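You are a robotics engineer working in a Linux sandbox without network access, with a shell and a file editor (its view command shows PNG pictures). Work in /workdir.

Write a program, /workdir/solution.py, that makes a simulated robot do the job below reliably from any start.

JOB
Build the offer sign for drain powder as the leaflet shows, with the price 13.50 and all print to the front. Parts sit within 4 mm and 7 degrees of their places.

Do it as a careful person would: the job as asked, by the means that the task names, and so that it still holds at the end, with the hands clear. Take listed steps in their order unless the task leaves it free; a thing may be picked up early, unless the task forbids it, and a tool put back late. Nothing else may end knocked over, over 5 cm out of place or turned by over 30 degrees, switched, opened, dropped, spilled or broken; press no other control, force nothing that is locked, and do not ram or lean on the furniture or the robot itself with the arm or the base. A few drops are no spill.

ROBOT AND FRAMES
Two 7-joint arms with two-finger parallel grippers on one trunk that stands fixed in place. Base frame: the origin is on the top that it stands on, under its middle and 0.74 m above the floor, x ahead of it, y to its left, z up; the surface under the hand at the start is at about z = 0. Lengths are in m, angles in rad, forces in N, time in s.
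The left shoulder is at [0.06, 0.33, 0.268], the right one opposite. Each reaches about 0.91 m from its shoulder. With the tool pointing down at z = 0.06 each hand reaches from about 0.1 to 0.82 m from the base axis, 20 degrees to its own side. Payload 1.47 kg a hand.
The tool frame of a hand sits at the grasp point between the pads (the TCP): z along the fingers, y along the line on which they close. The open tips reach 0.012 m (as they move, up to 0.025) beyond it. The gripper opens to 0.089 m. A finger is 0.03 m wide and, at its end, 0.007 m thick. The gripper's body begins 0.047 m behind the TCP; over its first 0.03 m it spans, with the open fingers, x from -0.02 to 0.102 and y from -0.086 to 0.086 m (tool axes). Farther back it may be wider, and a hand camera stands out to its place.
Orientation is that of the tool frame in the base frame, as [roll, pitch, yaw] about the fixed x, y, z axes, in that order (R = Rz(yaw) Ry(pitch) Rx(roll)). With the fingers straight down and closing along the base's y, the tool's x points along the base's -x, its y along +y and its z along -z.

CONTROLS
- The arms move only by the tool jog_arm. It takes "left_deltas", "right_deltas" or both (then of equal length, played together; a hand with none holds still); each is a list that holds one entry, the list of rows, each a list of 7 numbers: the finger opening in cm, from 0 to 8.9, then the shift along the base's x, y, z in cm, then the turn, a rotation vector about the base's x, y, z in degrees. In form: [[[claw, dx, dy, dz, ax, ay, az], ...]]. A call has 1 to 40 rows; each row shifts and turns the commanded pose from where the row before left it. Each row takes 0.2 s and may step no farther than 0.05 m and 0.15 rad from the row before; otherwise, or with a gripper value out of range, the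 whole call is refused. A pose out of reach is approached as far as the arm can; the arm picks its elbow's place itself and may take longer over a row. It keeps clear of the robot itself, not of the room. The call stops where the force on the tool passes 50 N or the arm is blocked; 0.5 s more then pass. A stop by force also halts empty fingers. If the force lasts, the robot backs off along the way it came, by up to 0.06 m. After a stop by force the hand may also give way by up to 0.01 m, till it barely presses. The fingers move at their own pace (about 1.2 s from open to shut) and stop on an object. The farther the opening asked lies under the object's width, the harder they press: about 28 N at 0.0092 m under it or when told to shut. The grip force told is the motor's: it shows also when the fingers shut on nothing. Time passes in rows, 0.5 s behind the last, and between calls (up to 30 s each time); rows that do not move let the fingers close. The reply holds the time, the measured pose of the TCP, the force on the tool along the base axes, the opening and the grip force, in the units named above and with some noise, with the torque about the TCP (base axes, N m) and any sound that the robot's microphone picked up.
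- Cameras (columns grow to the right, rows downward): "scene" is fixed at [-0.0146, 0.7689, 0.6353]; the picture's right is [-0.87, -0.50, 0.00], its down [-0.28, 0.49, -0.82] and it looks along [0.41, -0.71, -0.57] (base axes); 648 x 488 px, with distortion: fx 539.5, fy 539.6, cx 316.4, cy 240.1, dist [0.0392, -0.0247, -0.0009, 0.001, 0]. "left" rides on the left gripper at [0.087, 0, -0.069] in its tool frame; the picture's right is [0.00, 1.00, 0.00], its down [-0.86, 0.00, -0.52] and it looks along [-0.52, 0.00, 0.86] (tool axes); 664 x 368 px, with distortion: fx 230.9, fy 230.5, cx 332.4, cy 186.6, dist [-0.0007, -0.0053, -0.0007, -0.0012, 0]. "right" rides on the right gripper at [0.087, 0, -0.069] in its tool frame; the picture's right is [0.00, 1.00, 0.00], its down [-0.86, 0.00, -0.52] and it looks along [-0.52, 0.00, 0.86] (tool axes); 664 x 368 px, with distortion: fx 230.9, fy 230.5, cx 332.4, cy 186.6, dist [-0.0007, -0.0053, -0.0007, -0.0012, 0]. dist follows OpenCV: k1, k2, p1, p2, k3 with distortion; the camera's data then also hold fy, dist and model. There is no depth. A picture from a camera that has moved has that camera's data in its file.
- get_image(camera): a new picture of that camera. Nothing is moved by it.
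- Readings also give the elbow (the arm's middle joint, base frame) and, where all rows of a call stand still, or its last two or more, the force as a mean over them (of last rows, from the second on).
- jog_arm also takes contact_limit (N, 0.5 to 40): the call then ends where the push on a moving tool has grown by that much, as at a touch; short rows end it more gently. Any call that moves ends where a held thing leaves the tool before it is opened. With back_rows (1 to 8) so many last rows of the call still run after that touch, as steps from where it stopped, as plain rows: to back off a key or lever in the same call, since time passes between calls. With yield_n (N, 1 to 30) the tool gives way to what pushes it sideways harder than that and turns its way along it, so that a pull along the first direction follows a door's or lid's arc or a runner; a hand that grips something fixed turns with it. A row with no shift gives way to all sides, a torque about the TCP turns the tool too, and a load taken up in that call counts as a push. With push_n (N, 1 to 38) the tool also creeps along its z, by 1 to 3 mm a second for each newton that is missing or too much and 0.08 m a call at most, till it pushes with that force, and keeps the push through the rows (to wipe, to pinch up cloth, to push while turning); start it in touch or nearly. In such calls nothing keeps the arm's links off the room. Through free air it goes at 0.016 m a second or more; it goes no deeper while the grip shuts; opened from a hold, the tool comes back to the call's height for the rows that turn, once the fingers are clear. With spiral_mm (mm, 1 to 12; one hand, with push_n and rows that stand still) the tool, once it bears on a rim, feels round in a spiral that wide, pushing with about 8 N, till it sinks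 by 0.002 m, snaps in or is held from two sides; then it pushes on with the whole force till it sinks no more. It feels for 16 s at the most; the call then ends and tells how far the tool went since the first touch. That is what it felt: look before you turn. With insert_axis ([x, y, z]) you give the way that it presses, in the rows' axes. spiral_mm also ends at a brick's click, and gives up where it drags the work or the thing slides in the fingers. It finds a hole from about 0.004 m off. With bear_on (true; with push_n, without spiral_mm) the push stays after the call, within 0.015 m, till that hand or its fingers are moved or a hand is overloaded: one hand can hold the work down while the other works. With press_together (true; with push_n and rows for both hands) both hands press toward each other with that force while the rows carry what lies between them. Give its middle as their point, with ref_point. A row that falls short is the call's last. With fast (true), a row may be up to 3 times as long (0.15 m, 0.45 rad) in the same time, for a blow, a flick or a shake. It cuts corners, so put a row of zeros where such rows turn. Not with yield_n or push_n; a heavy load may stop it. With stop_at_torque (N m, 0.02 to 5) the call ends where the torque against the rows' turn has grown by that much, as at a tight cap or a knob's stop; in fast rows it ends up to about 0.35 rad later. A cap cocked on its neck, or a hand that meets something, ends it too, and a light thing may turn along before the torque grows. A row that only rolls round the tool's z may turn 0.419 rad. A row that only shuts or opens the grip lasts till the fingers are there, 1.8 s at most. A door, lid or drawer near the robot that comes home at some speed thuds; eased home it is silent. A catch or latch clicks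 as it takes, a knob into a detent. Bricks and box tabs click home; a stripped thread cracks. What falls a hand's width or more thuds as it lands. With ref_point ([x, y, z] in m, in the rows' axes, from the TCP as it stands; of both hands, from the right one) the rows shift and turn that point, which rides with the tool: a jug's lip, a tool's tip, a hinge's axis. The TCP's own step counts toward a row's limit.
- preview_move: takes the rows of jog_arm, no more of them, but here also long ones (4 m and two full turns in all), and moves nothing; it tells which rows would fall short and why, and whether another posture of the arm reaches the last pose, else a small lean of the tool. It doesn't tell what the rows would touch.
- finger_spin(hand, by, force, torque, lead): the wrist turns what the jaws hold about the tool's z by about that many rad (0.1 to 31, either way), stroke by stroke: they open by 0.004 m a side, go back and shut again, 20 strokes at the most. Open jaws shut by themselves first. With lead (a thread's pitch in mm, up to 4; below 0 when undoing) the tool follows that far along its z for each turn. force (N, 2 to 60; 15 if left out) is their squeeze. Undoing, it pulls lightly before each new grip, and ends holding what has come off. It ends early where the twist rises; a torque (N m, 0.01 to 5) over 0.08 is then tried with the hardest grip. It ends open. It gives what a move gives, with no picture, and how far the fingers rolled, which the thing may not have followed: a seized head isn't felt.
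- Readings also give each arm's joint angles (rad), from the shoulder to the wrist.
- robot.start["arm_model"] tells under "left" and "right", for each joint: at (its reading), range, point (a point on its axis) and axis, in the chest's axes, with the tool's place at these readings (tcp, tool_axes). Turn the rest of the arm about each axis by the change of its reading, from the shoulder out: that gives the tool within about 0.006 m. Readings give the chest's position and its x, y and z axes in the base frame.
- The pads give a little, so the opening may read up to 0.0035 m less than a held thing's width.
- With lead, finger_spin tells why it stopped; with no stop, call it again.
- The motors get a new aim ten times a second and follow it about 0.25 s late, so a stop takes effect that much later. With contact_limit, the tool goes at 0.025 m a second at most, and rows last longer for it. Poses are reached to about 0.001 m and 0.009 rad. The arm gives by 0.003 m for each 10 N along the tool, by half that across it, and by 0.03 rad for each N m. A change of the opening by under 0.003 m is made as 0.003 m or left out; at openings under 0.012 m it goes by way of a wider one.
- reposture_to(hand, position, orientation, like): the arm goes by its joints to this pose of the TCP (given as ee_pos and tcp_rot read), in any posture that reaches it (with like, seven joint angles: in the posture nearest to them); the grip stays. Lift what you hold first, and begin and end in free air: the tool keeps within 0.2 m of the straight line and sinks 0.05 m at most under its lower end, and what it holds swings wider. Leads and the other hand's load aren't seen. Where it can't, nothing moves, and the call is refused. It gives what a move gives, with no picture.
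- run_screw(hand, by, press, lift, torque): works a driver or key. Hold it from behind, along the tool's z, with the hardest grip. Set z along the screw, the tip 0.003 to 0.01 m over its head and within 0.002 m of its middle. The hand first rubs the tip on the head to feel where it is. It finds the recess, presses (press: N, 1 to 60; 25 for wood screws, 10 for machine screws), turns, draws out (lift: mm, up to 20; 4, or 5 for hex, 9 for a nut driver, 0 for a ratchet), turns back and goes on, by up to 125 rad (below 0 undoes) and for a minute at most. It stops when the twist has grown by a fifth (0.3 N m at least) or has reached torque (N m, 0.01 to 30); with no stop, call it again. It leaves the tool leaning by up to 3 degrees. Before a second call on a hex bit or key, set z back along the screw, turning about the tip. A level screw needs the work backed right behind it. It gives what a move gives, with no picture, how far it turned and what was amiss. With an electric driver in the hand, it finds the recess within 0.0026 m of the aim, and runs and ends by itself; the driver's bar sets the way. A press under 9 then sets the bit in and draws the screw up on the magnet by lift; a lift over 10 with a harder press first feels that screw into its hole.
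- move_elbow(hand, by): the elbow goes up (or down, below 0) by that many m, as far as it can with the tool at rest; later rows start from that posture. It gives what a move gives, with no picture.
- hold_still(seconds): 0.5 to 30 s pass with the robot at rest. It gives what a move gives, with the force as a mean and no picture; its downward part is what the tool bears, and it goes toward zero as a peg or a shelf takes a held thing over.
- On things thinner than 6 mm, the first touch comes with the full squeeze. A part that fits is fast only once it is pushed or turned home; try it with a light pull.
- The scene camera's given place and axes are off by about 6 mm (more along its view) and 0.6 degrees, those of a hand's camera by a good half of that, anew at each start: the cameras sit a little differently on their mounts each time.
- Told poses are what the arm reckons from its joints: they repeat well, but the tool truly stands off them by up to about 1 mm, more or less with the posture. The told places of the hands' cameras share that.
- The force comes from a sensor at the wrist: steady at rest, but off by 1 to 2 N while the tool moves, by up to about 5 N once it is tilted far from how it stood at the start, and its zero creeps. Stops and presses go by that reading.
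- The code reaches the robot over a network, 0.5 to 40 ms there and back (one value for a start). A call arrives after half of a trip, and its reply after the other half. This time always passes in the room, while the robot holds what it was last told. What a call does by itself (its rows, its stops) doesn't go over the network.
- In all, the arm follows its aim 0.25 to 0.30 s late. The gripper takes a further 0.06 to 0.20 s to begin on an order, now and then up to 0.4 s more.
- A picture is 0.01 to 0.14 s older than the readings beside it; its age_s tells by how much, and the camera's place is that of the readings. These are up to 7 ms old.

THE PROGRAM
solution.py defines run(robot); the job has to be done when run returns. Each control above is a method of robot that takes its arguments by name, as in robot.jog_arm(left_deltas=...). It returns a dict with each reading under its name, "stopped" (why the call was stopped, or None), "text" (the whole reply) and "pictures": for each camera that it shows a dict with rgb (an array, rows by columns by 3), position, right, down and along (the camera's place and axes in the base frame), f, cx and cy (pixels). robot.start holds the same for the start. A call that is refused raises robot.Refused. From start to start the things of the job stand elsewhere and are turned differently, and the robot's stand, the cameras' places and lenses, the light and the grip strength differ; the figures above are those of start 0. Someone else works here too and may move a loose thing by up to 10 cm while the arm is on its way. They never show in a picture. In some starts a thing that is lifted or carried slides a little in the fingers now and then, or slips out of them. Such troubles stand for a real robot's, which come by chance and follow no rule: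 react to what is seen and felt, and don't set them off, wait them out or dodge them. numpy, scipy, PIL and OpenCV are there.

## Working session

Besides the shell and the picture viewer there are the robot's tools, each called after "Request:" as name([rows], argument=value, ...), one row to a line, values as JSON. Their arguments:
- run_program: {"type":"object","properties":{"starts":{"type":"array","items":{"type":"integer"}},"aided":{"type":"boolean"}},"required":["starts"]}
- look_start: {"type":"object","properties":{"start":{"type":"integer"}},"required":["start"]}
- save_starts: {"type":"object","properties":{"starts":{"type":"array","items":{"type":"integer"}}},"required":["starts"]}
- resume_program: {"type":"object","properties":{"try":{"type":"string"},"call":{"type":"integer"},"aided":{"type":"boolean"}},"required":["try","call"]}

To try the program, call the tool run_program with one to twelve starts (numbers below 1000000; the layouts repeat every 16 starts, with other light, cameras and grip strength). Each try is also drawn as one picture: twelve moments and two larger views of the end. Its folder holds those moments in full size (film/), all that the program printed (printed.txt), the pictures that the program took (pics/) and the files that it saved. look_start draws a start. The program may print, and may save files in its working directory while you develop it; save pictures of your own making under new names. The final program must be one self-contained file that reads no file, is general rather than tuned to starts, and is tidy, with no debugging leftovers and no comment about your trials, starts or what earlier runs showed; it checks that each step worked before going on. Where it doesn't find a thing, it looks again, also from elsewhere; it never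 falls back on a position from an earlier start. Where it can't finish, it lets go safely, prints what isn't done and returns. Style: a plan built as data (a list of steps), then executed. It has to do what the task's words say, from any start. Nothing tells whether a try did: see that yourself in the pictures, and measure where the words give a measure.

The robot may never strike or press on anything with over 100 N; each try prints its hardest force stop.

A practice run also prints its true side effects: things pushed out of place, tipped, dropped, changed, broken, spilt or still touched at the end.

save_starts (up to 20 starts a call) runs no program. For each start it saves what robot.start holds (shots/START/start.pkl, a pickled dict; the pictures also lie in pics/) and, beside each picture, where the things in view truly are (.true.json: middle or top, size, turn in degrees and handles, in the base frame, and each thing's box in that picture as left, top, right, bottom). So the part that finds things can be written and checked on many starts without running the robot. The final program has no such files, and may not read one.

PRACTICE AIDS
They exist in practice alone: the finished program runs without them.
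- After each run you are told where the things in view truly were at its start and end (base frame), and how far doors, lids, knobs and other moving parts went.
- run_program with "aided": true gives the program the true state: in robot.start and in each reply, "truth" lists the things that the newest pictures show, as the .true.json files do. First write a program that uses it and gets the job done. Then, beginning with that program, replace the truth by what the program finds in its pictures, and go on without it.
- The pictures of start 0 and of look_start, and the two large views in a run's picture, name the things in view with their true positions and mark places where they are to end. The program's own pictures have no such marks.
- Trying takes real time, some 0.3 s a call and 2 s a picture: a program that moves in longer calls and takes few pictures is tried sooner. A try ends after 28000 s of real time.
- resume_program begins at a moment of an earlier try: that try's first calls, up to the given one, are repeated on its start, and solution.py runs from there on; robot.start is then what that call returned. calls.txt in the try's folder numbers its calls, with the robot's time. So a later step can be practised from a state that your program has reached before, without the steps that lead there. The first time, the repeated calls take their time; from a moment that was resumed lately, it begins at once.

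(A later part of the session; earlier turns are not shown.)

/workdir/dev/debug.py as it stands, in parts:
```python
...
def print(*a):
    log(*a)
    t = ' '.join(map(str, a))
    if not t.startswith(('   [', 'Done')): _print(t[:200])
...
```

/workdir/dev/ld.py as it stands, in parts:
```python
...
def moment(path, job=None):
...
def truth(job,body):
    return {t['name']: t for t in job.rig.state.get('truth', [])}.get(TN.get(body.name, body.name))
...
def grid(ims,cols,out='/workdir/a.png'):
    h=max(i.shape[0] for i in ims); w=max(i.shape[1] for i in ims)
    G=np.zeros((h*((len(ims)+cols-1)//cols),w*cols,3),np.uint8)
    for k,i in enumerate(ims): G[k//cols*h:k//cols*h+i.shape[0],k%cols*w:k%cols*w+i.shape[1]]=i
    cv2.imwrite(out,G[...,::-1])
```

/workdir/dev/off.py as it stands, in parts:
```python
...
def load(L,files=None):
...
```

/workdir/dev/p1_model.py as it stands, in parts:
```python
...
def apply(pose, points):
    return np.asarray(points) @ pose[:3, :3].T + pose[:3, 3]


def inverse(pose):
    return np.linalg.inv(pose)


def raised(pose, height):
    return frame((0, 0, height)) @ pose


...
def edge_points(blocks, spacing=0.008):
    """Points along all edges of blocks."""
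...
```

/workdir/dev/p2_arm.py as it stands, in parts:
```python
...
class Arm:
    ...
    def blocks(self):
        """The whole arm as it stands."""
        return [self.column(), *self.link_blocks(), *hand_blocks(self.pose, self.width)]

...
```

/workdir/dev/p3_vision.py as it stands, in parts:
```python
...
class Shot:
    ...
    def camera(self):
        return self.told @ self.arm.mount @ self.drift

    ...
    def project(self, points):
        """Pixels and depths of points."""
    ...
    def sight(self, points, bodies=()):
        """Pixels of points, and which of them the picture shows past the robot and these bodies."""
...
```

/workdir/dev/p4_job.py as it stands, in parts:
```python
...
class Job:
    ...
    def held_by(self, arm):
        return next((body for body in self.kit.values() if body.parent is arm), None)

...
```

```bash
cd /workdir; cat dev/p4_job.py; cat dev/debug.py; cat dev/ld.py; cat dev/sum.sh
```

```text
# ---------------------------------------------------------------- the job

class Fitting(NamedTuple):
    """Where a part goes: its foot in the host's frame, and how deep the two overlap there."""
    part: str
    host: str
    seat: tuple
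    depth: float


GRIP_DEPTH = 0.006
OVERVIEWS = [(0.32, 0.27, -180), (0.25, 0.1, 0)]
FURTHER_VIEWS = [(0.42, 0.1, -180), (0.3, 0.45, 0), (0.3, 0.2, -90), (0.3, 0.2, 90), (0.25, 0.55, -180)]
BASE_VIEWS = [(0.24, -270), (0.19, -180), (0.17, -90)]
RIM_TRIES = [(0, 0), (0, 0.8), (0, -0.8), (1, 0), (-1, 0), (1, 1), (-1, -1), (1, -1), (-1, 1), (2, 0), (-2, 0)]


def opening_for(part):
    return part.size[1] + 0.024


def holds_for(part):
    """Ways to take a part by its faces, as the tool's pose in its frame, with a cost; cheapest first."""
    width, _, height = part.size
    holds = []
    for pitch, shift, flip in itertools.product((0, 15, 30, 40), (0, 0.012, -0.012, 0.03, -0.03), (0, np.pi)):
        if abs(shift) <= max(width / 2 - 0.02, 0):
            hold = frame((shift, 0, height - GRIP_DEPTH), (0, 0, flip)) @ DOWN @ frame(turn=(0, np.radians(pitch), 0))
            holds.append((pitch / 20 + 25 * abs(shift), hold))
    return sorted(holds, key=lambda each: each[0])


class Job:
    def __init__(self, robot):
        self.rig, self.scene = Rig(robot), Scene()
        self.arms, self.kit = list(self.rig.arms.values()), self.scene.kit

    # ------------------------------------------------------------ getting about

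    def held_by(self, arm):
        return next((body for body in self.kit.values() if body.parent is arm), None)

    def obstacles(self, but=None):
        return [block for body in self.scene.bodies if body is not but and body.root.parent is None
                for block in body.blocks()]

    def clear_height(self, pose, part=None, hold=None):
        """The height of the TCP at which a hand, and the part it holds so, pass just over all things."""
        hand = hand_blocks(pose, 0) + (part.blocks(pose @ inverse(hold)) if part else [])
        tallest = max([0.13] + [edge_points([block], 1)[:, 2].max() for block in self.obstacles(part)])
        return tallest + 0.02 + pose[2, 3] - edge_points(hand, 1)[:, 2].min()

    def travel(self, arm, goal):
        """Takes a hand with its load over all things to a pose, once the other hand is out of the way."""
        self.park(arm.other)
        self.cross(arm, goal)

    def cross(self, arm, goal):
        part = self.held_by(arm)
        load = (part, inverse(part.place)) if part else ()
        arm.travel(goal, max(self.clear_height(pose, *load) for pose in (arm.pose, goal)) + 0.07)

    def park(self, arm):
        if not arm.is_at(arm.parking, 0.01, 0.1):
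            self.cross(arm, arm.parking)

    # ------------------------------------------------------------ looking

    def look(self, arm):
        return Shot(self.rig.call("get_image", camera=arm.side)["pictures"][arm.side], arm)

    def looks(self, views):
        """A picture from each pair of arm and pose that can be reached."""
        for arm, pose in views:
            if np.isfinite(arm.postures_for([pose])[1]):
                try:
                    self.travel(arm, pose)
                except NoWay:
                    continue
                yield self.look(arm)

    def overviews(self, arms, spots):
        return [(arm, hand_down(x, arm.sign * y, 0.4, np.radians(yaw))) for arm in arms for x, y, yaw in spots]

    def views_round(self, arm, spot):
        """Views of a spot on the table from four sides."""
        poses = [hand_down(*spot[:2], 0.38, yaw) @ frame((0.08, 0, 0)) for yaw in np.radians([-180, 0, -90, 90])]
        return [(each, pose) for each in (arm, arm.other) for pose in poses]

    def find(self, body, shots, views):
        """Locates a body in the pictures at hand or, failing that, in new ones from the views."""
        more = self.looks(views)
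        while len(shots) < 2 or self.scene.search(shots, body) < FOUND:
            shot = next(more, None)
            if shot is None:
                raise Trouble(f"the {body.name} is not to be found")
            shots = [*shots[-2:], shot]

    def survey(self):
        """Finds all things and measures both cameras' mounts."""
        base, shots = self.kit["base"], []
        for arm in self.arms:
            arm.rise(0.33)
        for arm in self.arms:
            own = list(self.looks(self.overviews([arm], OVERVIEWS)))
            self.find(base, own, self.overviews([arm], FURTHER_VIEWS))
            x, y = base.pose[:2, 3]
            own += self.looks([(arm, hand_down(x, y, z, np.radians(yaw))) for z, yaw in BASE_VIEWS])
            self.scene.calibrate(own)
            shots += own
        for name in ("head", "card holder", "figure holder", "post holder"):
            self.find(self.kit[name], shots, self.overviews(self.arms[::-1], FURTHER_VIEWS))
        self.scene.calibrate(shots, NARROW)
        self.read_print(self.kit["card holder"], lambda shot: self.scene.read_cards([shot]), shots)
        self.read_print(self.kit["figure holder"], self.scene.read_figures)

    def front_views(self, body, height=0.03):
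        """Views of a body's print, with the nearer arm first."""
        arms = sorted(self.arms, key=lambda arm: -arm.sign * body.pose[1, 3])
        views = []
        for arm, slope, side in itertools.product(arms, (42, 30), (0, 25, -25)):
            pose = (body.pose @ frame((0, 0, height), (0, 0, np.radians(90 + side))) @ DOWN
                    @ frame(turn=(0, np.radians(25 - slope), 0)) @ frame((0.033, 0, -0.22)))
            views.append((arm, raised(pose, max(self.clear_height(pose) - pose[2, 3], 0))))
        return views

    def read_print(self, holder, read, shots=()):
        if any(read(shot) for shot in shots):
            return
        for shot in self.looks(self.front_views(holder)):
            if not self.scene.follow(shot, holder):
                self.find_again(shot.arm, holder)
            elif read(shot):
                return
        raise Trouble(f"the print in the {holder.name} cannot be read")

    def find_again(self, arm, root):
        """Looks round for a thing that is not where it was."""
        views = self.views_round(arm, root.pose[:3, 3]) + self.overviews(self.arms, OVERVIEWS + FURTHER_VIEWS)
        self.find(root, [], views)

    # ------------------------------------------------------------ taking

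    def choose_hold(self, part, seat, refused=()):
        """The arm and the hold that serve best both where the part is and at its seat."""
        things, opening = self.obstacles(part), opening_for(part)
        best, choice = np.inf, None
        for cost, hold in holds_for(part):
            ends = [part.pose @ hold, seat @ hold]
            if cost >= best:
                break
            gap = min(gap_between(hand_blocks(pose, opening), things) for pose in ends)
            if gap < 0.002:
                continue
            for arm in self.arms:
                if any(arm is other and np.allclose(hold, same) for other, same in refused):
                    continue
                total = cost + 100 * max(0.012 - gap, 0)
                for pose in ends:
                    top = self.clear_height(pose, part, hold) + 0.07
                    if total < best:
                        heights = np.linspace(pose[2, 3], top, 4)
                        total += arm.postures_for([at_height(pose, z) for z in heights], things)[1]
                if total < best:
                    best, choice = total, (arm, hold)
        if choice is None:
            raise Trouble(f"no hand reaches the {part.name}")
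        return choice

    def take(self, part, seat):
        """Picks a part up and returns the arm that holds it."""
        root, refused = part.root, []
        while True:
            arm, hold = self.choose_hold(part, seat, refused)
            grasp = part.pose @ hold
            try:
                self.travel(arm, at_height(grasp, self.clear_height(grasp)))
                arm.set_claw(opening_for(part))
                if arm.can_move(grasp):
                    break
            except NoWay:
                pass
            refused.append((arm, hold))
        for lift in (0.04, 0):
            if not self.scene.follow(self.look(arm), root):
                self.find_again(arm, root)
                raise Trouble(f"the {root.name} has been moved")
            goal = raised(part.pose @ hold, lift)
            arm.move(at_height(goal, arm.aim[2, 3]))
            arm.move(goal, **({} if lift else {"contact_limit": 6}))
        arm.set_claw(0)
        if not max(part.size[1] - 0.004, 0.001) < arm.width < part.size[1] + 0.002:
            raise Trouble(f"the fingers did not close on the {part.name}")
        off = twist(hold @ inverse(arm.pose) @ part.pose) * (1, 0, 1, 0, 1, 0)
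        part.put(arm.pose @ inverse(hold) @ frame(off[:3], off[3:]), arm)
        self.look(arm)
        arm.move(raised(arm.aim, 0.035), contact_limit=12)
        return arm

    # ------------------------------------------------------------ fitting

    def check_hold(self, shot, part):
        pass

    def sight_host(self, arm, part, host):
        shot = self.look(arm)
        self.check_hold(shot, part)
        if not self.scene.follow(shot, host.root):
            self.find_again(arm, host.root)
            raise Trouble(f"the {host.root.name} has been moved")

    def insert(self, arm, part, host, fitting):
        """Brings a held part over its seat and lowers it home."""
        def tool_at(height, aside=(0, 0)):
            return host.pose @ frame(np.add(fitting.seat, (*aside, height))) @ inverse(part.place)

        blind = part.name == "head"
        high = at_height(tool_at(0), self.clear_height(tool_at(0), part, inverse(part.place)))
        side = -0.09 * np.sign(high[0, 1]) if blind else 0
        self.travel(arm, high @ frame((0, side, 0)))
        self.sight_host(arm, part, host)
        arm.move(at_height(tool_at(0), arm.aim[2, 3]))
        for aside in np.array(RIM_TRIES) / 1000:
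            arm.move(tool_at(fitting.depth + 0.01))
            if not blind:
                self.sight_host(arm, part, host)
            arm.move(tool_at(fitting.depth + 0.005, aside))
            arm.jog(arm.rows_to(tool_at(-0.001, aside), step=0.001), contact_limit=4)
            if (inverse(host.pose) @ part.pose)[2, 3] - fitting.seat[2] < fitting.depth - 0.006:
                return
        raise Trouble(f"the {part.name} does not go in")

    def assemble(self, fitting):
        part, host = self.kit[fitting.part], self.kit[fitting.host]
        for _ in range(4):
            try:
                arm = part.parent if isinstance(part.parent, Arm) else self.take(part, host.pose @ frame(fitting.seat))
                self.insert(arm, part, host, fitting)
                break
            except Trouble as trouble:
                print(f"{trouble}; trying again")
                for arm in self.arms:
                    if not self.held_by(arm) and arm.claw == 0:
                        arm.set_claw(opening_for(part))
        else:
            raise Trouble("it failed four times")
        arm.set_claw(opening_for(part))
        part.parent, part.place = host, frame(fitting.seat)
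        if part.name in ("post", "head"):
            self.scene.wobbly.append(part)
        arm.move(raised(arm.aim, 0.05))
        self.scene.follow(self.look(arm), host.root)

    def inspect(self):
        sign = self.kit["base"]
        shot = next(self.looks(self.front_views(sign, 0.15)))
        self.scene.follow(shot, sign)

    def finish(self):
        for arm in self.arms:
            self.park(arm)


PRICE = "1350"
FITTINGS = [Fitting("drain powder card", "base", (0, -0.04, 0.014), 0.0105),
            Fitting("post", "base", (0, 0.012, 0.014), 0.028),
            Fitting("head", "post", (0, 0, 0.1), 0.02),
            *(Fitting(f"figure {figure}", "head", (x, TILE_ROW, 0.026), 0.014) for figure, x in zip(PRICE, TILE_SLOTS)),
            Fitting("offer card", "head", (0, CARD_ROW, 0.024), 0.016)]
PLAN = [("find the parts", Job.survey, ()),
        *((f"fit the {fitting.part}", Job.assemble, (fitting,)) for fitting in FITTINGS),
        ("check the sign", Job.inspect, ())]


def run(robot):
    job = Job(robot)
    for done, (task, action, arguments) in enumerate(PLAN):
        try:
            action(job, *arguments)
        except Trouble as trouble:
            print(f"Stopped, as {trouble}. Not done: {', '.join(step[0] for step in PLAN[done:])}.")
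            break
        print(f"Done: {task}.")
    try:
        job.finish()
    except Trouble as trouble:
        print(trouble)


# ======== DEBUG
import pickle, time
np.set_printoptions(precision=1, suppress=True, linewidth=200)
TN = {'base': 'sign base', 'head': 'sign head', 'post': 'sign post', **{f'figure {d}': f'figure {w} tile' for d, w in zip('0123578', 'zero one two three five seven eight'.split())}}
import builtins
_print = builtins.print
def log(*a):
    with open('log.txt', 'a') as f: _print(*a, file=f)
def print(*a):
    log(*a)
    t = ' '.join(map(str, a))
    if not t.startswith(('   [', 'Done')): _print(t[:200])
_call = Rig.call
def call(self, control, **a):
    self.n = getattr(self, 'n', 0) + 1
    r = _call(self, control, **a)
    if r.get('stopped'):
        print(f'   [{self.n}] {control} STOP {r["stopped"][:75]}', *[np.array(r.get(f'{s}_wrist_force', [0])) for s in self.arms])
    txt = r.get('text', '')
    for line in txt.split('\n'):
        if 'sound' in line.lower(): print(f'   [{self.n}]', line)
    return r
Rig.call = call
def versus(job, body):
    t = {t['name']: t for t in job.rig.state.get('truth', [])}.get(TN.get(body.name, body.name))
    if not t or not body.located: return ''
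    c = apply(body.pose, (0, 0, t['size'][2] / 2))
    return f"{body.name} err {(c - t['centre']) * 1000} yaw {(np.degrees(heading(body.pose)) - t['yaw'] + 90) % 180 - 90:.1f} tilt {t['tilt']}"
_look = Job.look
def look(self, arm):
    global JOB
    JOB = self
    s = _look(self, arm)
    ref = lambda p: None if p is None else p.name if isinstance(p, Body) else p.side
    pickle.dump({'pic': s.lens, 'state': {k: v for k, v in self.rig.state.items() if k != 'pictures'}, 'side': arm.side,
                 'kit': [(b.name, [tuple(x) for x in b.boxes], [tuple(x) for x in b.slots], ref(b.parent), b.place) for b in self.kit.values()], 'wobbly': [b.name for b in self.scene.wobbly],
                 'mounts': {a.side: (a.mount, a.calibrated) for a in self.arms}}, open(f's{self.rig.n:03d}.pkl', 'wb'))
    h = self.held_by(arm)
    if h: print(f'   [{self.rig.n}] held', versus(self, h), 'w', arm.width)
    return s
Job.look = look
_follow = Scene.follow
def follow(self, shot, root):
    p = root.pose; ok = _follow(self, shot, root)
    print(f'   [{JOB.rig.n}] follow', ok, root.name, 'by', (root.pose - p)[:3, 3] * 1000, *[f'{outline_match([shot], b, self.bodies)[0]:.2f} {versus(JOB, b)} |' for b in [root] + [w for w in self.wobbly if w.root is root]])
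    return ok
Scene.follow = follow
_search = Scene.search
def search(self, shots, body):
    r = _search(self, shots, body); print(f'   [{JOB.rig.n}] search {body.name} {r:.2f}', versus(JOB, body)); return r
Scene.search = search
_choose = Job.choose_hold
def choose(self, part, seat, *a):
    arm, hold = _choose(self, part, seat, *a); print(f'   [{self.rig.n}] hold', part.name, arm.side, 'shift', hold[0, 3], 'tool z', hold[:3, 2], 'x', hold[:3, 0]); return arm, hold
Job.choose_hold = choose
_insert = Job.insert
def insert(self, arm, part, host, fitting, *a):
    _insert(self, arm, part, host, fitting, *a)
    print(f'   [{self.rig.n}] in', ((inverse(host.pose) @ part.pose)[:3, 3] - fitting.seat) * 1000, 'F', arm.reading('wrist_force'), 't', self.rig.state['t'])
Job.insert = insert

def check_hold(self, shot, part):
    t = {t['name']: t for t in self.rig.state.get('truth', [])}.get(TN.get(part.name, part.name))
    if not t: print('   [-] held not in truth'); return
    d = np.array(t['centre']) - apply(part.pose, (0, 0, t['size'][2] / 2))
    if abs(d[2]) > 0.0015:
        print(f'   [{self.rig.n}] SLID', part.name, (d @ part.pose[:3, :3]) * 1000, 'tilt', t['tilt'], 't', self.rig.state['t'])
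        if abs(d[2]) > 0.04: raise SystemExit
        part.put(raised(part.pose, d[2]), shot.arm)
Job.check_hold = check_hold
_assemble = Job.assemble
_swing = Arm.swing
def swing(self, goal, posture):
    try: _swing(self, goal, posture)
    except Trouble as t:
        if 'left the tool' in str(t):
            print('DROP', JOB.held_by(self).name, self.pose[:3, 3] * 1000, self.width, 't', self.rig.state['t'])
            self.rig.call('hold_still', seconds=1)
            JOB.look(self); self.rig.call('get_image', camera='scene')
            print('   [-]', [t for t in self.rig.state['truth'] if t['name'] == TN.get(JOB.held_by(self).name, JOB.held_by(self).name)])
            raise SystemExit
        if 'no way' in str(t):
            print('   [-] NOWAY', self.side, goal[:3, 3] * 1000, goal[:3, 2], posture, self.rig.robot.preview_move(**{self.side + '_deltas': [self.rows_to(goal, .1, .3)]})['text'][:300])
        raise
Arm.swing = swing
_run = run
def run(robot):
    try: _run(robot)
    except SystemExit: pass

_jog = Arm.jog
def jog(self, rows, **o):
    r = _jog(self, rows, **o)
    if r and 'left the tool' in r:
        print('DROP', JOB.held_by(self).name, self.pose[:3, 3] * 1000, self.width, 't', self.rig.state['t'])
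        self.rig.call('hold_still', seconds=1)
        JOB.look(self); self.rig.call('get_image', camera='scene')
        print('   [-]', [t for t in self.rig.state['truth'] if t['name'] == TN.get(JOB.held_by(self).name, JOB.held_by(self).name)])
        raise SystemExit
    return r
Arm.jog = jog

_can = Arm.can_move
def can_move(self, goal):
    r = _can(self, goal)
    if not r: print('   [-] CANNOT', self.side, goal[:3, 3] * 1000, self.rig.robot.preview_move(**{self.side + '_deltas': [self.rows_to(goal)]})['text'][:300])
    return r
Arm.can_move = can_move
import sys, pickle, glob, os
os.environ['OMP_NUM_THREADS']='1'
import numpy as np, cv2
src=''.join(open(f'/workdir/dev/{p}').read() for p in sorted(os.listdir('/workdir/dev')) if p[0]=='p' and p[1].isdigit() and p.endswith('.py'))
exec(compile(src,'sol','exec'))
np.set_printoptions(precision=1, suppress=True, linewidth=200)
TN = {'base': 'sign base', 'head': 'sign head', 'post': 'sign post', **{f'figure {d}': f'figure {w} tile' for d, w in zip('0123578', 'zero one two three five seven eight'.split())}}
class FakeRobot:
    class Refused(Exception): pass
def moment(path, job=None):
    d=pickle.load(open(path,'rb'))
    if job is None:
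        r=FakeRobot(); r.start=d['state']; job=Job(r)
    job.rig.state=dict(d['state'])
    old=list(job.kit.values()) if not hasattr(job,'_orig') else job._orig
    job._orig=old
    fresh=make_kit()
    job.kit.clear()
    for name,boxes,slots,par,place in d['kit']:
        twin=fresh.get(name) or make_kit()['tile 0' if name.startswith('figure ') else 'product card 0']
        twin.name=name; job.kit[name]=twin
    for name,boxes,slots,par,place in d['kit']:
        b=job.kit[name]; b.place=place; b.parent=None if par is None else job.rig.arms.get(par) or job.kit[par]
    job.scene.wobbly=[job.kit[n] for n in d['wobbly']]
    for a in job.arms:
        a.mount,a.calibrated=d['mounts'][a.side]; a.aim=a.pose
    shot=Shot(d['pic'],job.rig.arms[d['side']])
    return job,shot
def truth(job,body):
    return {t['name']: t for t in job.rig.state.get('truth', [])}.get(TN.get(body.name, body.name))
def versus(job, body):
    t = truth(job,body)
    if not t or not body.located: return ''
    c = apply(body.pose, (0, 0, t['size'][2] / 2))
    return f"{body.name} err {(c - t['centre']) * 1000} yaw {(np.degrees(heading(body.pose)) - t['yaw'] + 90) % 180 - 90:.1f} tilt {t['tilt']}"
def draw(shot, bodies, allb, scale=2, crop=None, gain=1.6):
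    im=cv2.resize(np.clip(shot.lens['rgb']*gain,0,255).astype(np.uint8),None,fx=scale,fy=scale,interpolation=cv2.INTER_CUBIC)
    for b in bodies:
        t=trace(shot,b,allb,1.5)
        px=shot.project(apply(shot.pose_of(b),t.points))[0]
        for p in px: cv2.circle(im,tuple(int(round(v)) for v in (p+.5)*scale-.5),1,(0,255,0),-1)
    if crop: x0,y0,x1,y1=crop; im=im[y0*scale:y1*scale,x0*scale:x1*scale]
    return im
def grid(ims,cols,out='/workdir/a.png'):
    h=max(i.shape[0] for i in ims); w=max(i.shape[1] for i in ims)
    G=np.zeros((h*((len(ims)+cols-1)//cols),w*cols,3),np.uint8)
    for k,i in enumerate(ims): G[k//cols*h:k//cols*h+i.shape[0],k%cols*w:k%cols*w+i.shape[1]]=i
    cv2.imwrite(out,G[...,::-1])
#!/bin/bash
# summary of the logs of a run number
for d in $(ls -d /workdir/runs/$1_start* | sort -t t -k3 -V); do echo "== $(basename $d) $(grep -c '^Done' $d/log.txt) done; rim stops $(grep -c 'STOP stopped in row \(.\|1[01]\) ' $d/log.txt)"; grep -E "SLID|DROP|NOWAY|CANNOT|follow False|trying|Stopped|\[-\]|sound" $d/log.txt | cut -c1-${2:-260}; done
```

```bash
cd /workdir; cat dev/off.py; cat dev/k3.py; ls runs/020_start4 | head -50; grep -E "held|SLID" runs/012_start0/log.txt | head -60
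```

```text
import pickle,sys,time,glob,os,numpy as np
exec(open('/workdir/dev/p1_model.py').read()+open('/workdir/dev/p2_arm.py').read()+open('/workdir/dev/p3_vision.py').read())
np.set_printoptions(precision=2,suppress=True,linewidth=200)
class R: pass
NAMES={'sign base':'base','sign head':'head','card holder':'card holder','figure holder':'figure holder','post holder':'post holder'}
def load(L,files=None):
    files=files or [f'/workdir/data/{L}/{s}{k}.pkl' for s in('right','left') for k in range(5)]
    rig=None; shots={}; truth={}
    for f in files:
        d=pickle.load(open(f,'rb'))
        if rig is None: r=R(); r.start=d['state']; rig=Rig(r)
        rig.state=d['state']; n=os.path.basename(f)[:-4]
        shots[n]=Shot(d['pic'],rig.arms['right' if 'right' in n else 'left'])
        truth.update({t['name']:t for t in d['state'].get('truth',[])})
    return rig,shots,truth
def true_pose(t): return frame((*t['centre'][:2],0),(0,0,np.radians(t['yaw'])))
def err(b,t):
    return np.r_[(b.pose[:2,3]-t['centre'][:2])*1000,(np.degrees(heading(b.pose))-t['yaw']+180)%360-180]
def overlay(shot,traced,bodies,sc=2,reach=1.5,robot=False):
    im=cv2.resize((255*(shot.lens['rgb'][:,:,::-1]/255.)**.7).astype(np.uint8),None,fx=sc,fy=sc,interpolation=cv2.INTER_CUBIC)
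    if robot:
        for p,h in shot.robot:
            for e in Body('x',[Box(0,0,*(2*h[:2]),-h[2],h[2])]).edges:
                px,dp=shot.project(apply(p,np.linspace(e[0],e[1],30)))
                for a in px[dp>.01]: cv2.circle(im,tuple(np.round((a+.5)*sc-.5).astype(int)),0,(255,255,0),-1)
    for b in traced:
        t=trace(shot,b,bodies,reach); q=shot.project(apply(shot.pose_of(b),t.points))[0]
        for a,e,s in zip(q,t.errors(),t.strengths): cv2.circle(im,tuple(np.round((a+.5)*sc-.5).astype(int)),1,(0,255,0) if abs(e)<.5 and s>0 else (255,0,255),-1)
    return im[::-1,::-1].copy()
def grid(ims,cols,out='/workdir/a.png'):
    ims=list(ims)
    while len(ims)%cols: ims.append(ims[0]*0)
    cv2.imwrite(out,np.vstack([np.hstack(ims[i:i+cols]) for i in range(0,len(ims),cols)]))
def loadcal(L):
    rig,shots,truth=load(L); sc=Scene(); P,M,D=pickle.load(open(f'/tmp/cal{L}.pkl','rb'))
    for n,p in P.items(): sc.kit[n].place=p
    for a,m in zip(rig.arms.values(),M): a.mount=m; a.calibrated=True
    return rig,shots,truth,sc
exec(open('/workdir/dev/off.py').read()+open('/workdir/dev/p4_job.py').read())
for L in map(int,sys.argv[1:]):
    rig,shots,truth,sc=loadcal(L); job=Job.__new__(Job); job.rig,job.scene,job.kit,job.arms=rig,sc,sc.kit,list(rig.arms.values())
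    t0=time.time()
    out=[sum(sc.read_cards([s]) for s in shots.values()), [b.place[0,3] for n,b in sc.kit.items() if n.startswith('drain')]]
    for k,d in enumerate('5820317'): sc.rename(sc.kit[f'tile {k}'],f'figure {d}')
    out.append(next((i for i,(a,p) in enumerate(job.front_views(sc.kit['figure holder'])) if np.isfinite(a.postures_for([p])[1])),None))
    for f in FITTINGS:
        part,host=sc.kit[f.part],sc.kit[f.host]
        try:
            arm,hold=job.choose_hold(part,host.pose@frame(f.seat))
            st=[arm.postures_for([p])[1] for p in (part.pose@hold,host.pose@frame(f.seat)@hold)]
            out.append(f"{arm.side[0]}{'+' if hold[0,0]<0 else '-'} s{hold[0,3]*1000:.0f} p{np.degrees(np.arccos(-hold[2,2])):.0f} {st[0]:.1f}/{st[1]:.1f}")
        except Trouble: out.append('NONE')
        part.parent,part.place=host,frame(f.seat)
    out.append(next((i for i,(a,p) in enumerate(job.front_views(sc.kit['base'],.15)) if np.isfinite(a.postures_for([p])[1])),None))
    print(L,f'{time.time()-t0:.0f}s',*out,sep=' | ')
calls.txt
film
film.png
log.txt
pics
printed.txt
s008.pkl
s011.pkl
s016.pkl
s022.pkl
s028.pkl
s040.pkl
s043.pkl
s048.pkl
s054.pkl
s060.pkl
s066.pkl
s081.pkl
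s084.pkl
s088.pkl
s095.pkl
s098.pkl
s103.pkl
s110.pkl
s113.pkl
s117.pkl
s124.pkl
s127.pkl
s132.pkl
s149.pkl
s152.pkl
s156.pkl
s163.pkl
s170.pkl
s177.pkl
s180.pkl
s184.pkl
s187.pkl
solution.pygrep: runs/012_start0/log.txt: No such file or directory
```

View /workdir/start0/pics/000_scene.png

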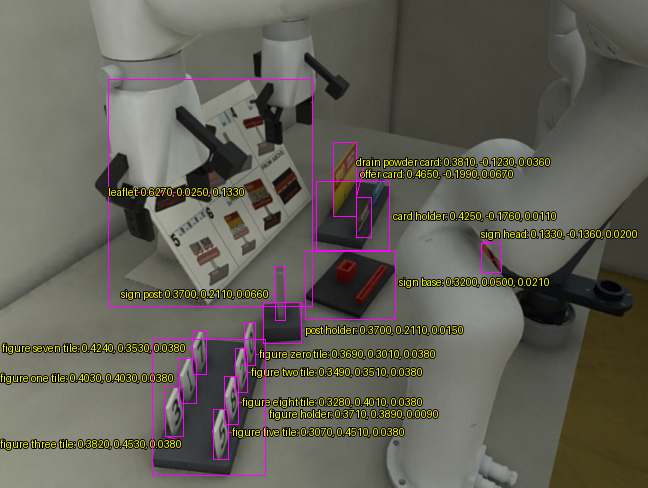

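```bash
cd /workdir; cat > dev/hv.py <<'E'
exec(open('/workdir/dev/ld.py').read())
import glob
rows=[]
for p in sorted(glob.glob('/workdir/runs/0[12][0-9]_start*/s[0-9]*.pkl')):
    d=pickle.load(open(p,'rb'))
    if 'kit' not in d: continue
    held=[k for k in d['kit'] if k[3] in ('left','right')]
    if not held or 'truth' not in d['state']: continue
    rows.append((p,held[0][0]))
print(len(rows))
import collections
print(collections.Counter(r[1].split()[0] for r in rows))
print(collections.Counter(r[0].split('/')[3] for r in rows))
pickle.dump(rows,open('/tmp/held.pkl','wb'))
E
python3 dev/hv.py; python3 - <<'E'
import pickle
rows=pickle.load(open('/tmp/held.pkl','rb'))
print([(r[0].split('/')[-1][1:4],r[1][:8]) for r in rows if '020_start8' in r[0]])
E
```

```text
Traceback (most recent call last):
  File "/workdir/dev/hv.py", line 5, in <module>
    d=pickle.load(open(p,'rb'))
EOFError: Ran out of input
Traceback (most recent call last):
  File "<stdin>", line 2, in <module>
FileNotFoundError: [Errno 2] No such file or directory: '/tmp/held.pkl'
```

```bash
cd /workdir; sed -i 's/    d=pickle.load(open(p,.rb.))/    if os.path.getsize(p)<1000: continue\n    d=pickle.load(open(p,"rb"))/' dev/hv.py; python3 dev/hv.py; python3 - <<'E'
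import pickle
rows=pickle.load(open('/tmp/held.pkl','rb'))
print([(r[0].split('/')[-1][1:4],r[1][:8]) for r in rows if '020_start8' in r[0]])
E
```

```text
Traceback (most recent call last):
  File "/workdir/dev/hv.py", line 6, in <module>
    d=pickle.load(open(p,"rb"))
EOFError: Ran out of input
Traceback (most recent call last):
  File "<stdin>", line 2, in <module>
FileNotFoundError: [Errno 2] No such file or directory: '/tmp/held.pkl'
```

```bash
cd /workdir; df -h . /tmp | cat; cat > dev/hv.py <<'E'
exec(open('/workdir/dev/ld.py').read())
import glob
rows=[]; bad=[]
for p in sorted(glob.glob('/workdir/runs/0[0-9][0-9]_start*/s[0-9]*.pkl')):
    try: d=pickle.load(open(p,'rb'))
    except Exception as e: bad.append((p,os.path.getsize(p))); continue
    if 'kit' not in d: continue
    held=[k for k in d['kit'] if k[3] in ('left','right')]
    if not held or 'truth' not in d['state']: continue
    rows.append((p,held[0][0]))
print(len(rows),len(bad),bad[:5])
import collections
print(collections.Counter(r[1].split()[0] for r in rows))
print(collections.Counter(r[0].split('/')[3] for r in rows))
pickle.dump(rows,open('/tmp/held.pkl','wb'))
print([(r[0].split('/')[-1][1:4],r[1][:8]) for r in rows if '020_start8' in r[0]])
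E
python3 dev/hv.py
```

```text
Filesystem      Size  Used Avail Use% Mounted on
/dev/vda        252G  3.0G   79G   4% /
/dev/vda        252G  3.0G   79G   4% /
317 3 [('/workdir/runs/011_start0/s007.pkl', 733678), ('/workdir/runs/011_start13/s007.pkl', 733678), ('/workdir/runs/011_start5/s007.pkl', 733678)]
Counter({'drain': 115, 'post': 82, 'figure': 74, 'offer': 26, 'head': 20})
Counter({'020_start2': 27, '012_start0': 25, '013_start5': 25, '019_start1': 25, '020_start14': 23, '020_start8': 23, '020_start6': 12, '013_start2': 10, '014_start11': 10, '014_start13': 10, '020_start4': 10, '013_start4': 9, '013_start7': 9, '016_start11': 8, '019_start11': 8, '020_start11': 7, '020_start29': 7, '013_start3': 6, '014_start10': 6, '014_start2': 6, '014_start3': 6, '014_start4': 6, '014_start7': 6, '014_start9': 6, '013_start6': 4, '013_start1': 3, '013_start8': 3, '014_start1': 3, '014_start14': 3, '014_start6': 3, '014_start8': 3, '016_start1': 3, '020_start15': 2})
[('081', 'drain po'), ('088', 'drain po'), ('091', 'drain po'), ('120', 'post'), ('127', 'post'), ('130', 'post'), ('159', 'head'), ('166', 'head'), ('187', 'figure 1'), ('194', 'figure 1'), ('197', 'figure 1'), ('216', 'figure 3'), ('223', 'figure 3'), ('226', 'figure 3'), ('245', 'figure 5'), ('252', 'figure 5'), ('255', 'figure 5'), ('284', 'figure 0'), ('291', 'figure 0'), ('294', 'figure 0'), ('313', 'offer ca'), ('320', 'offer ca'), ('323', 'offer ca')]
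```

```bash
cd /workdir; cat > dev/hv2.py <<'E'
exec(open('/workdir/dev/ld.py').read())
ims=[]
run=sys.argv[1]
for n in sys.argv[2:]:
    job,shot=moment(f'/workdir/runs/{run}/s{n}.pkl')
    part=job.held_by(shot.arm)
    im=cv2.resize(np.clip(255*(shot.lens['rgb']/255.)**.7,0,255).astype(np.uint8),None,fx=3,fy=3,interpolation=cv2.INTER_CUBIC)
    pts=edge_points(part.blocks(),0.004); px,seen=shot.sight(pts)
    for p in px[seen]: cv2.circle(im,tuple(int(round(v)) for v in (p+.5)*3-.5),1,(0,255,0),-1)
    ims.append(im[60*3:330*3,272*3:392*3])
grid(ims,5)
E
python3 dev/hv2.py 020_start8 088 127 166 194 320
```

```text
(no output)
```

View /workdir/a.png

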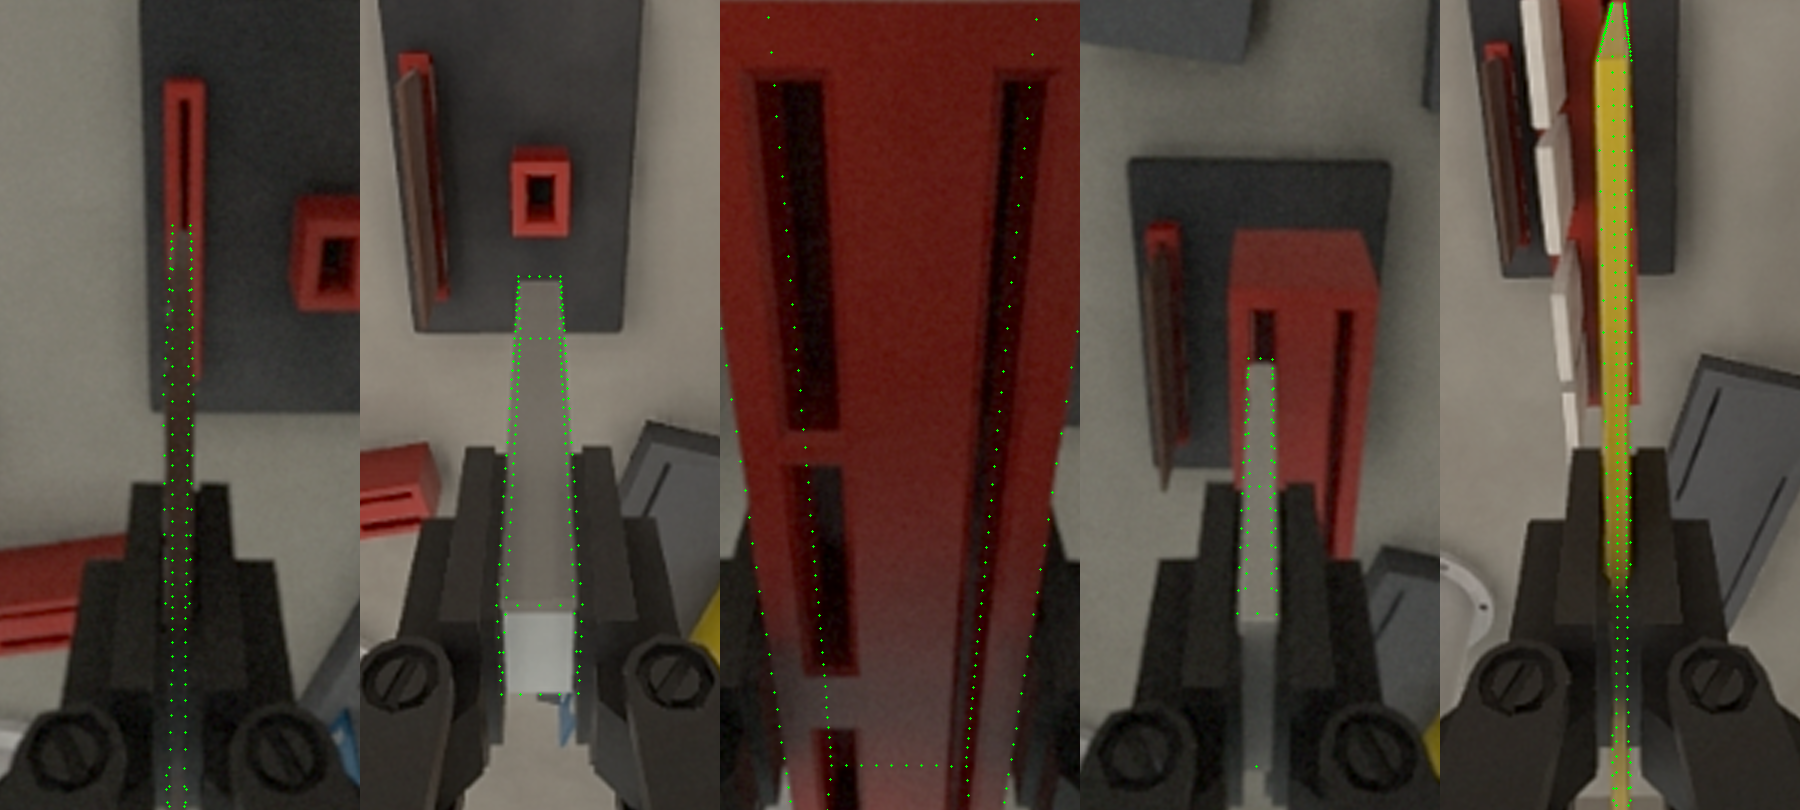

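```bash
cd /workdir; cat > dev/hv3.py <<'E'
exec(open('/workdir/dev/ld.py').read())
rows=pickle.load(open('/tmp/held.pkl','rb'))
kind=sys.argv[1]
sel=[r for r in rows if r[1].startswith(kind)]
step=max(1,len(sel)//int(sys.argv[2]))
ims=[]; job=None
for p,name in sel[::step][:int(sys.argv[2])]:
    job,shot=moment(p,job)
    part=job.held_by(shot.arm)
    if part is None: continue
    t=truth(job,part)
    pose=part.pose
    if t: 
        d=np.array(t['centre'])-apply(pose,(0,0,t['size'][2]/2)); 
        if abs(d[2])>.0012: pose=raised(pose,d[2])
    w,dd,h=part.size; near=np.sign(apply(inverse(pose),shot.camera[:3,3])[0])
    px=shot.project(apply(pose,[(near*w/2,0,0),(near*w/2,0,h),(-near*w/2,0,h)]))[0]
    y0,y1=map(int,sys.argv[3:5]); S=4
    im=cv2.resize(np.clip(255*(shot.lens['rgb']/255.)**.55,0,255).astype(np.uint8),None,fx=S,fy=S,interpolation=cv2.INTER_CUBIC)
    c=int(px[0,0])
    for q in px:
        y=int((q[1]+.5)*S)
        cv2.line(im,((c-12)*S,y),((c-9)*S,y),(0,255,0),1)
    ims.append(im[y0*S:y1*S,(c-12)*S:(c+12)*S])
grid(ims,len(ims))
E
python3 dev/hv3.py drain 19 110 310
```

```text
(no output)
```

View /workdir/a.png

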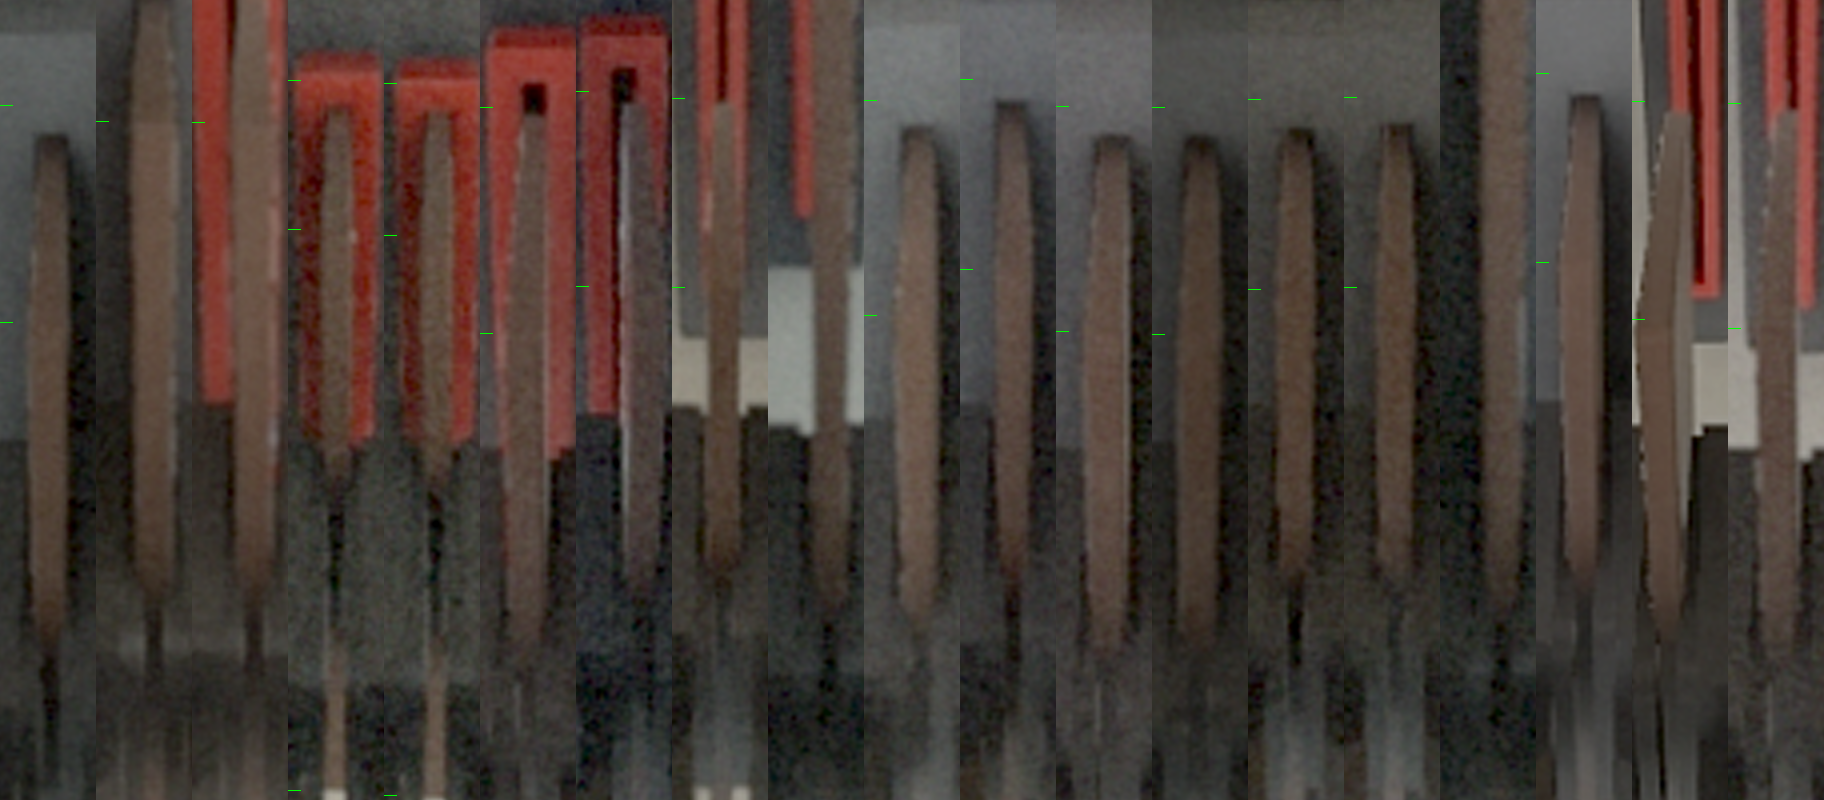

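```bash
cd /workdir; python3 dev/hv3.py figure 10 150 330; cp a.png m0.png; python3 dev/hv3.py post 9 130 310; cp a.png m1.png; python3 -c "
import cv2,numpy as np
cv2.imwrite('a.png',np.hstack([cv2.imread('m0.png'),cv2.imread('m1.png')]))"; python3 - <<'E'
exec(open('/workdir/dev/ld.py').read())
rows=pickle.load(open('/tmp/held.pkl','rb'))
import collections
job=None; c=collections.Counter()
for p,name in rows:
    d=pickle.load(open(p,'rb'))
    k=[k for k in d['kit'] if k[3] in ('left','right')][0]
    hold=inverse(k[4]); c[(name.split()[0],int(round(np.degrees(np.arcsin(np.clip(-hold[2,0],-1,1)))/5)*5),int(round(hold[0,3]*np.sign(hold[0,0])*100)))]+=1
print(sorted(c.items()))
E
```

```text
[(('drain', 0, -3), 13), (('drain', 0, -1), 13), (('drain', 0, 0), 89), (('figure', -30, 0), 3), (('figure', -15, 0), 9), (('figure', 0, 0), 62), (('head', -30, -3), 1), (('head', -30, 0), 5), (('head', -15, -3), 2), (('head', 0, -1), 2), (('head', 0, 0), 10), (('offer', 0, 0), 26), (('post', -15, 0), 3), (('post', 0, 0), 79)]
```

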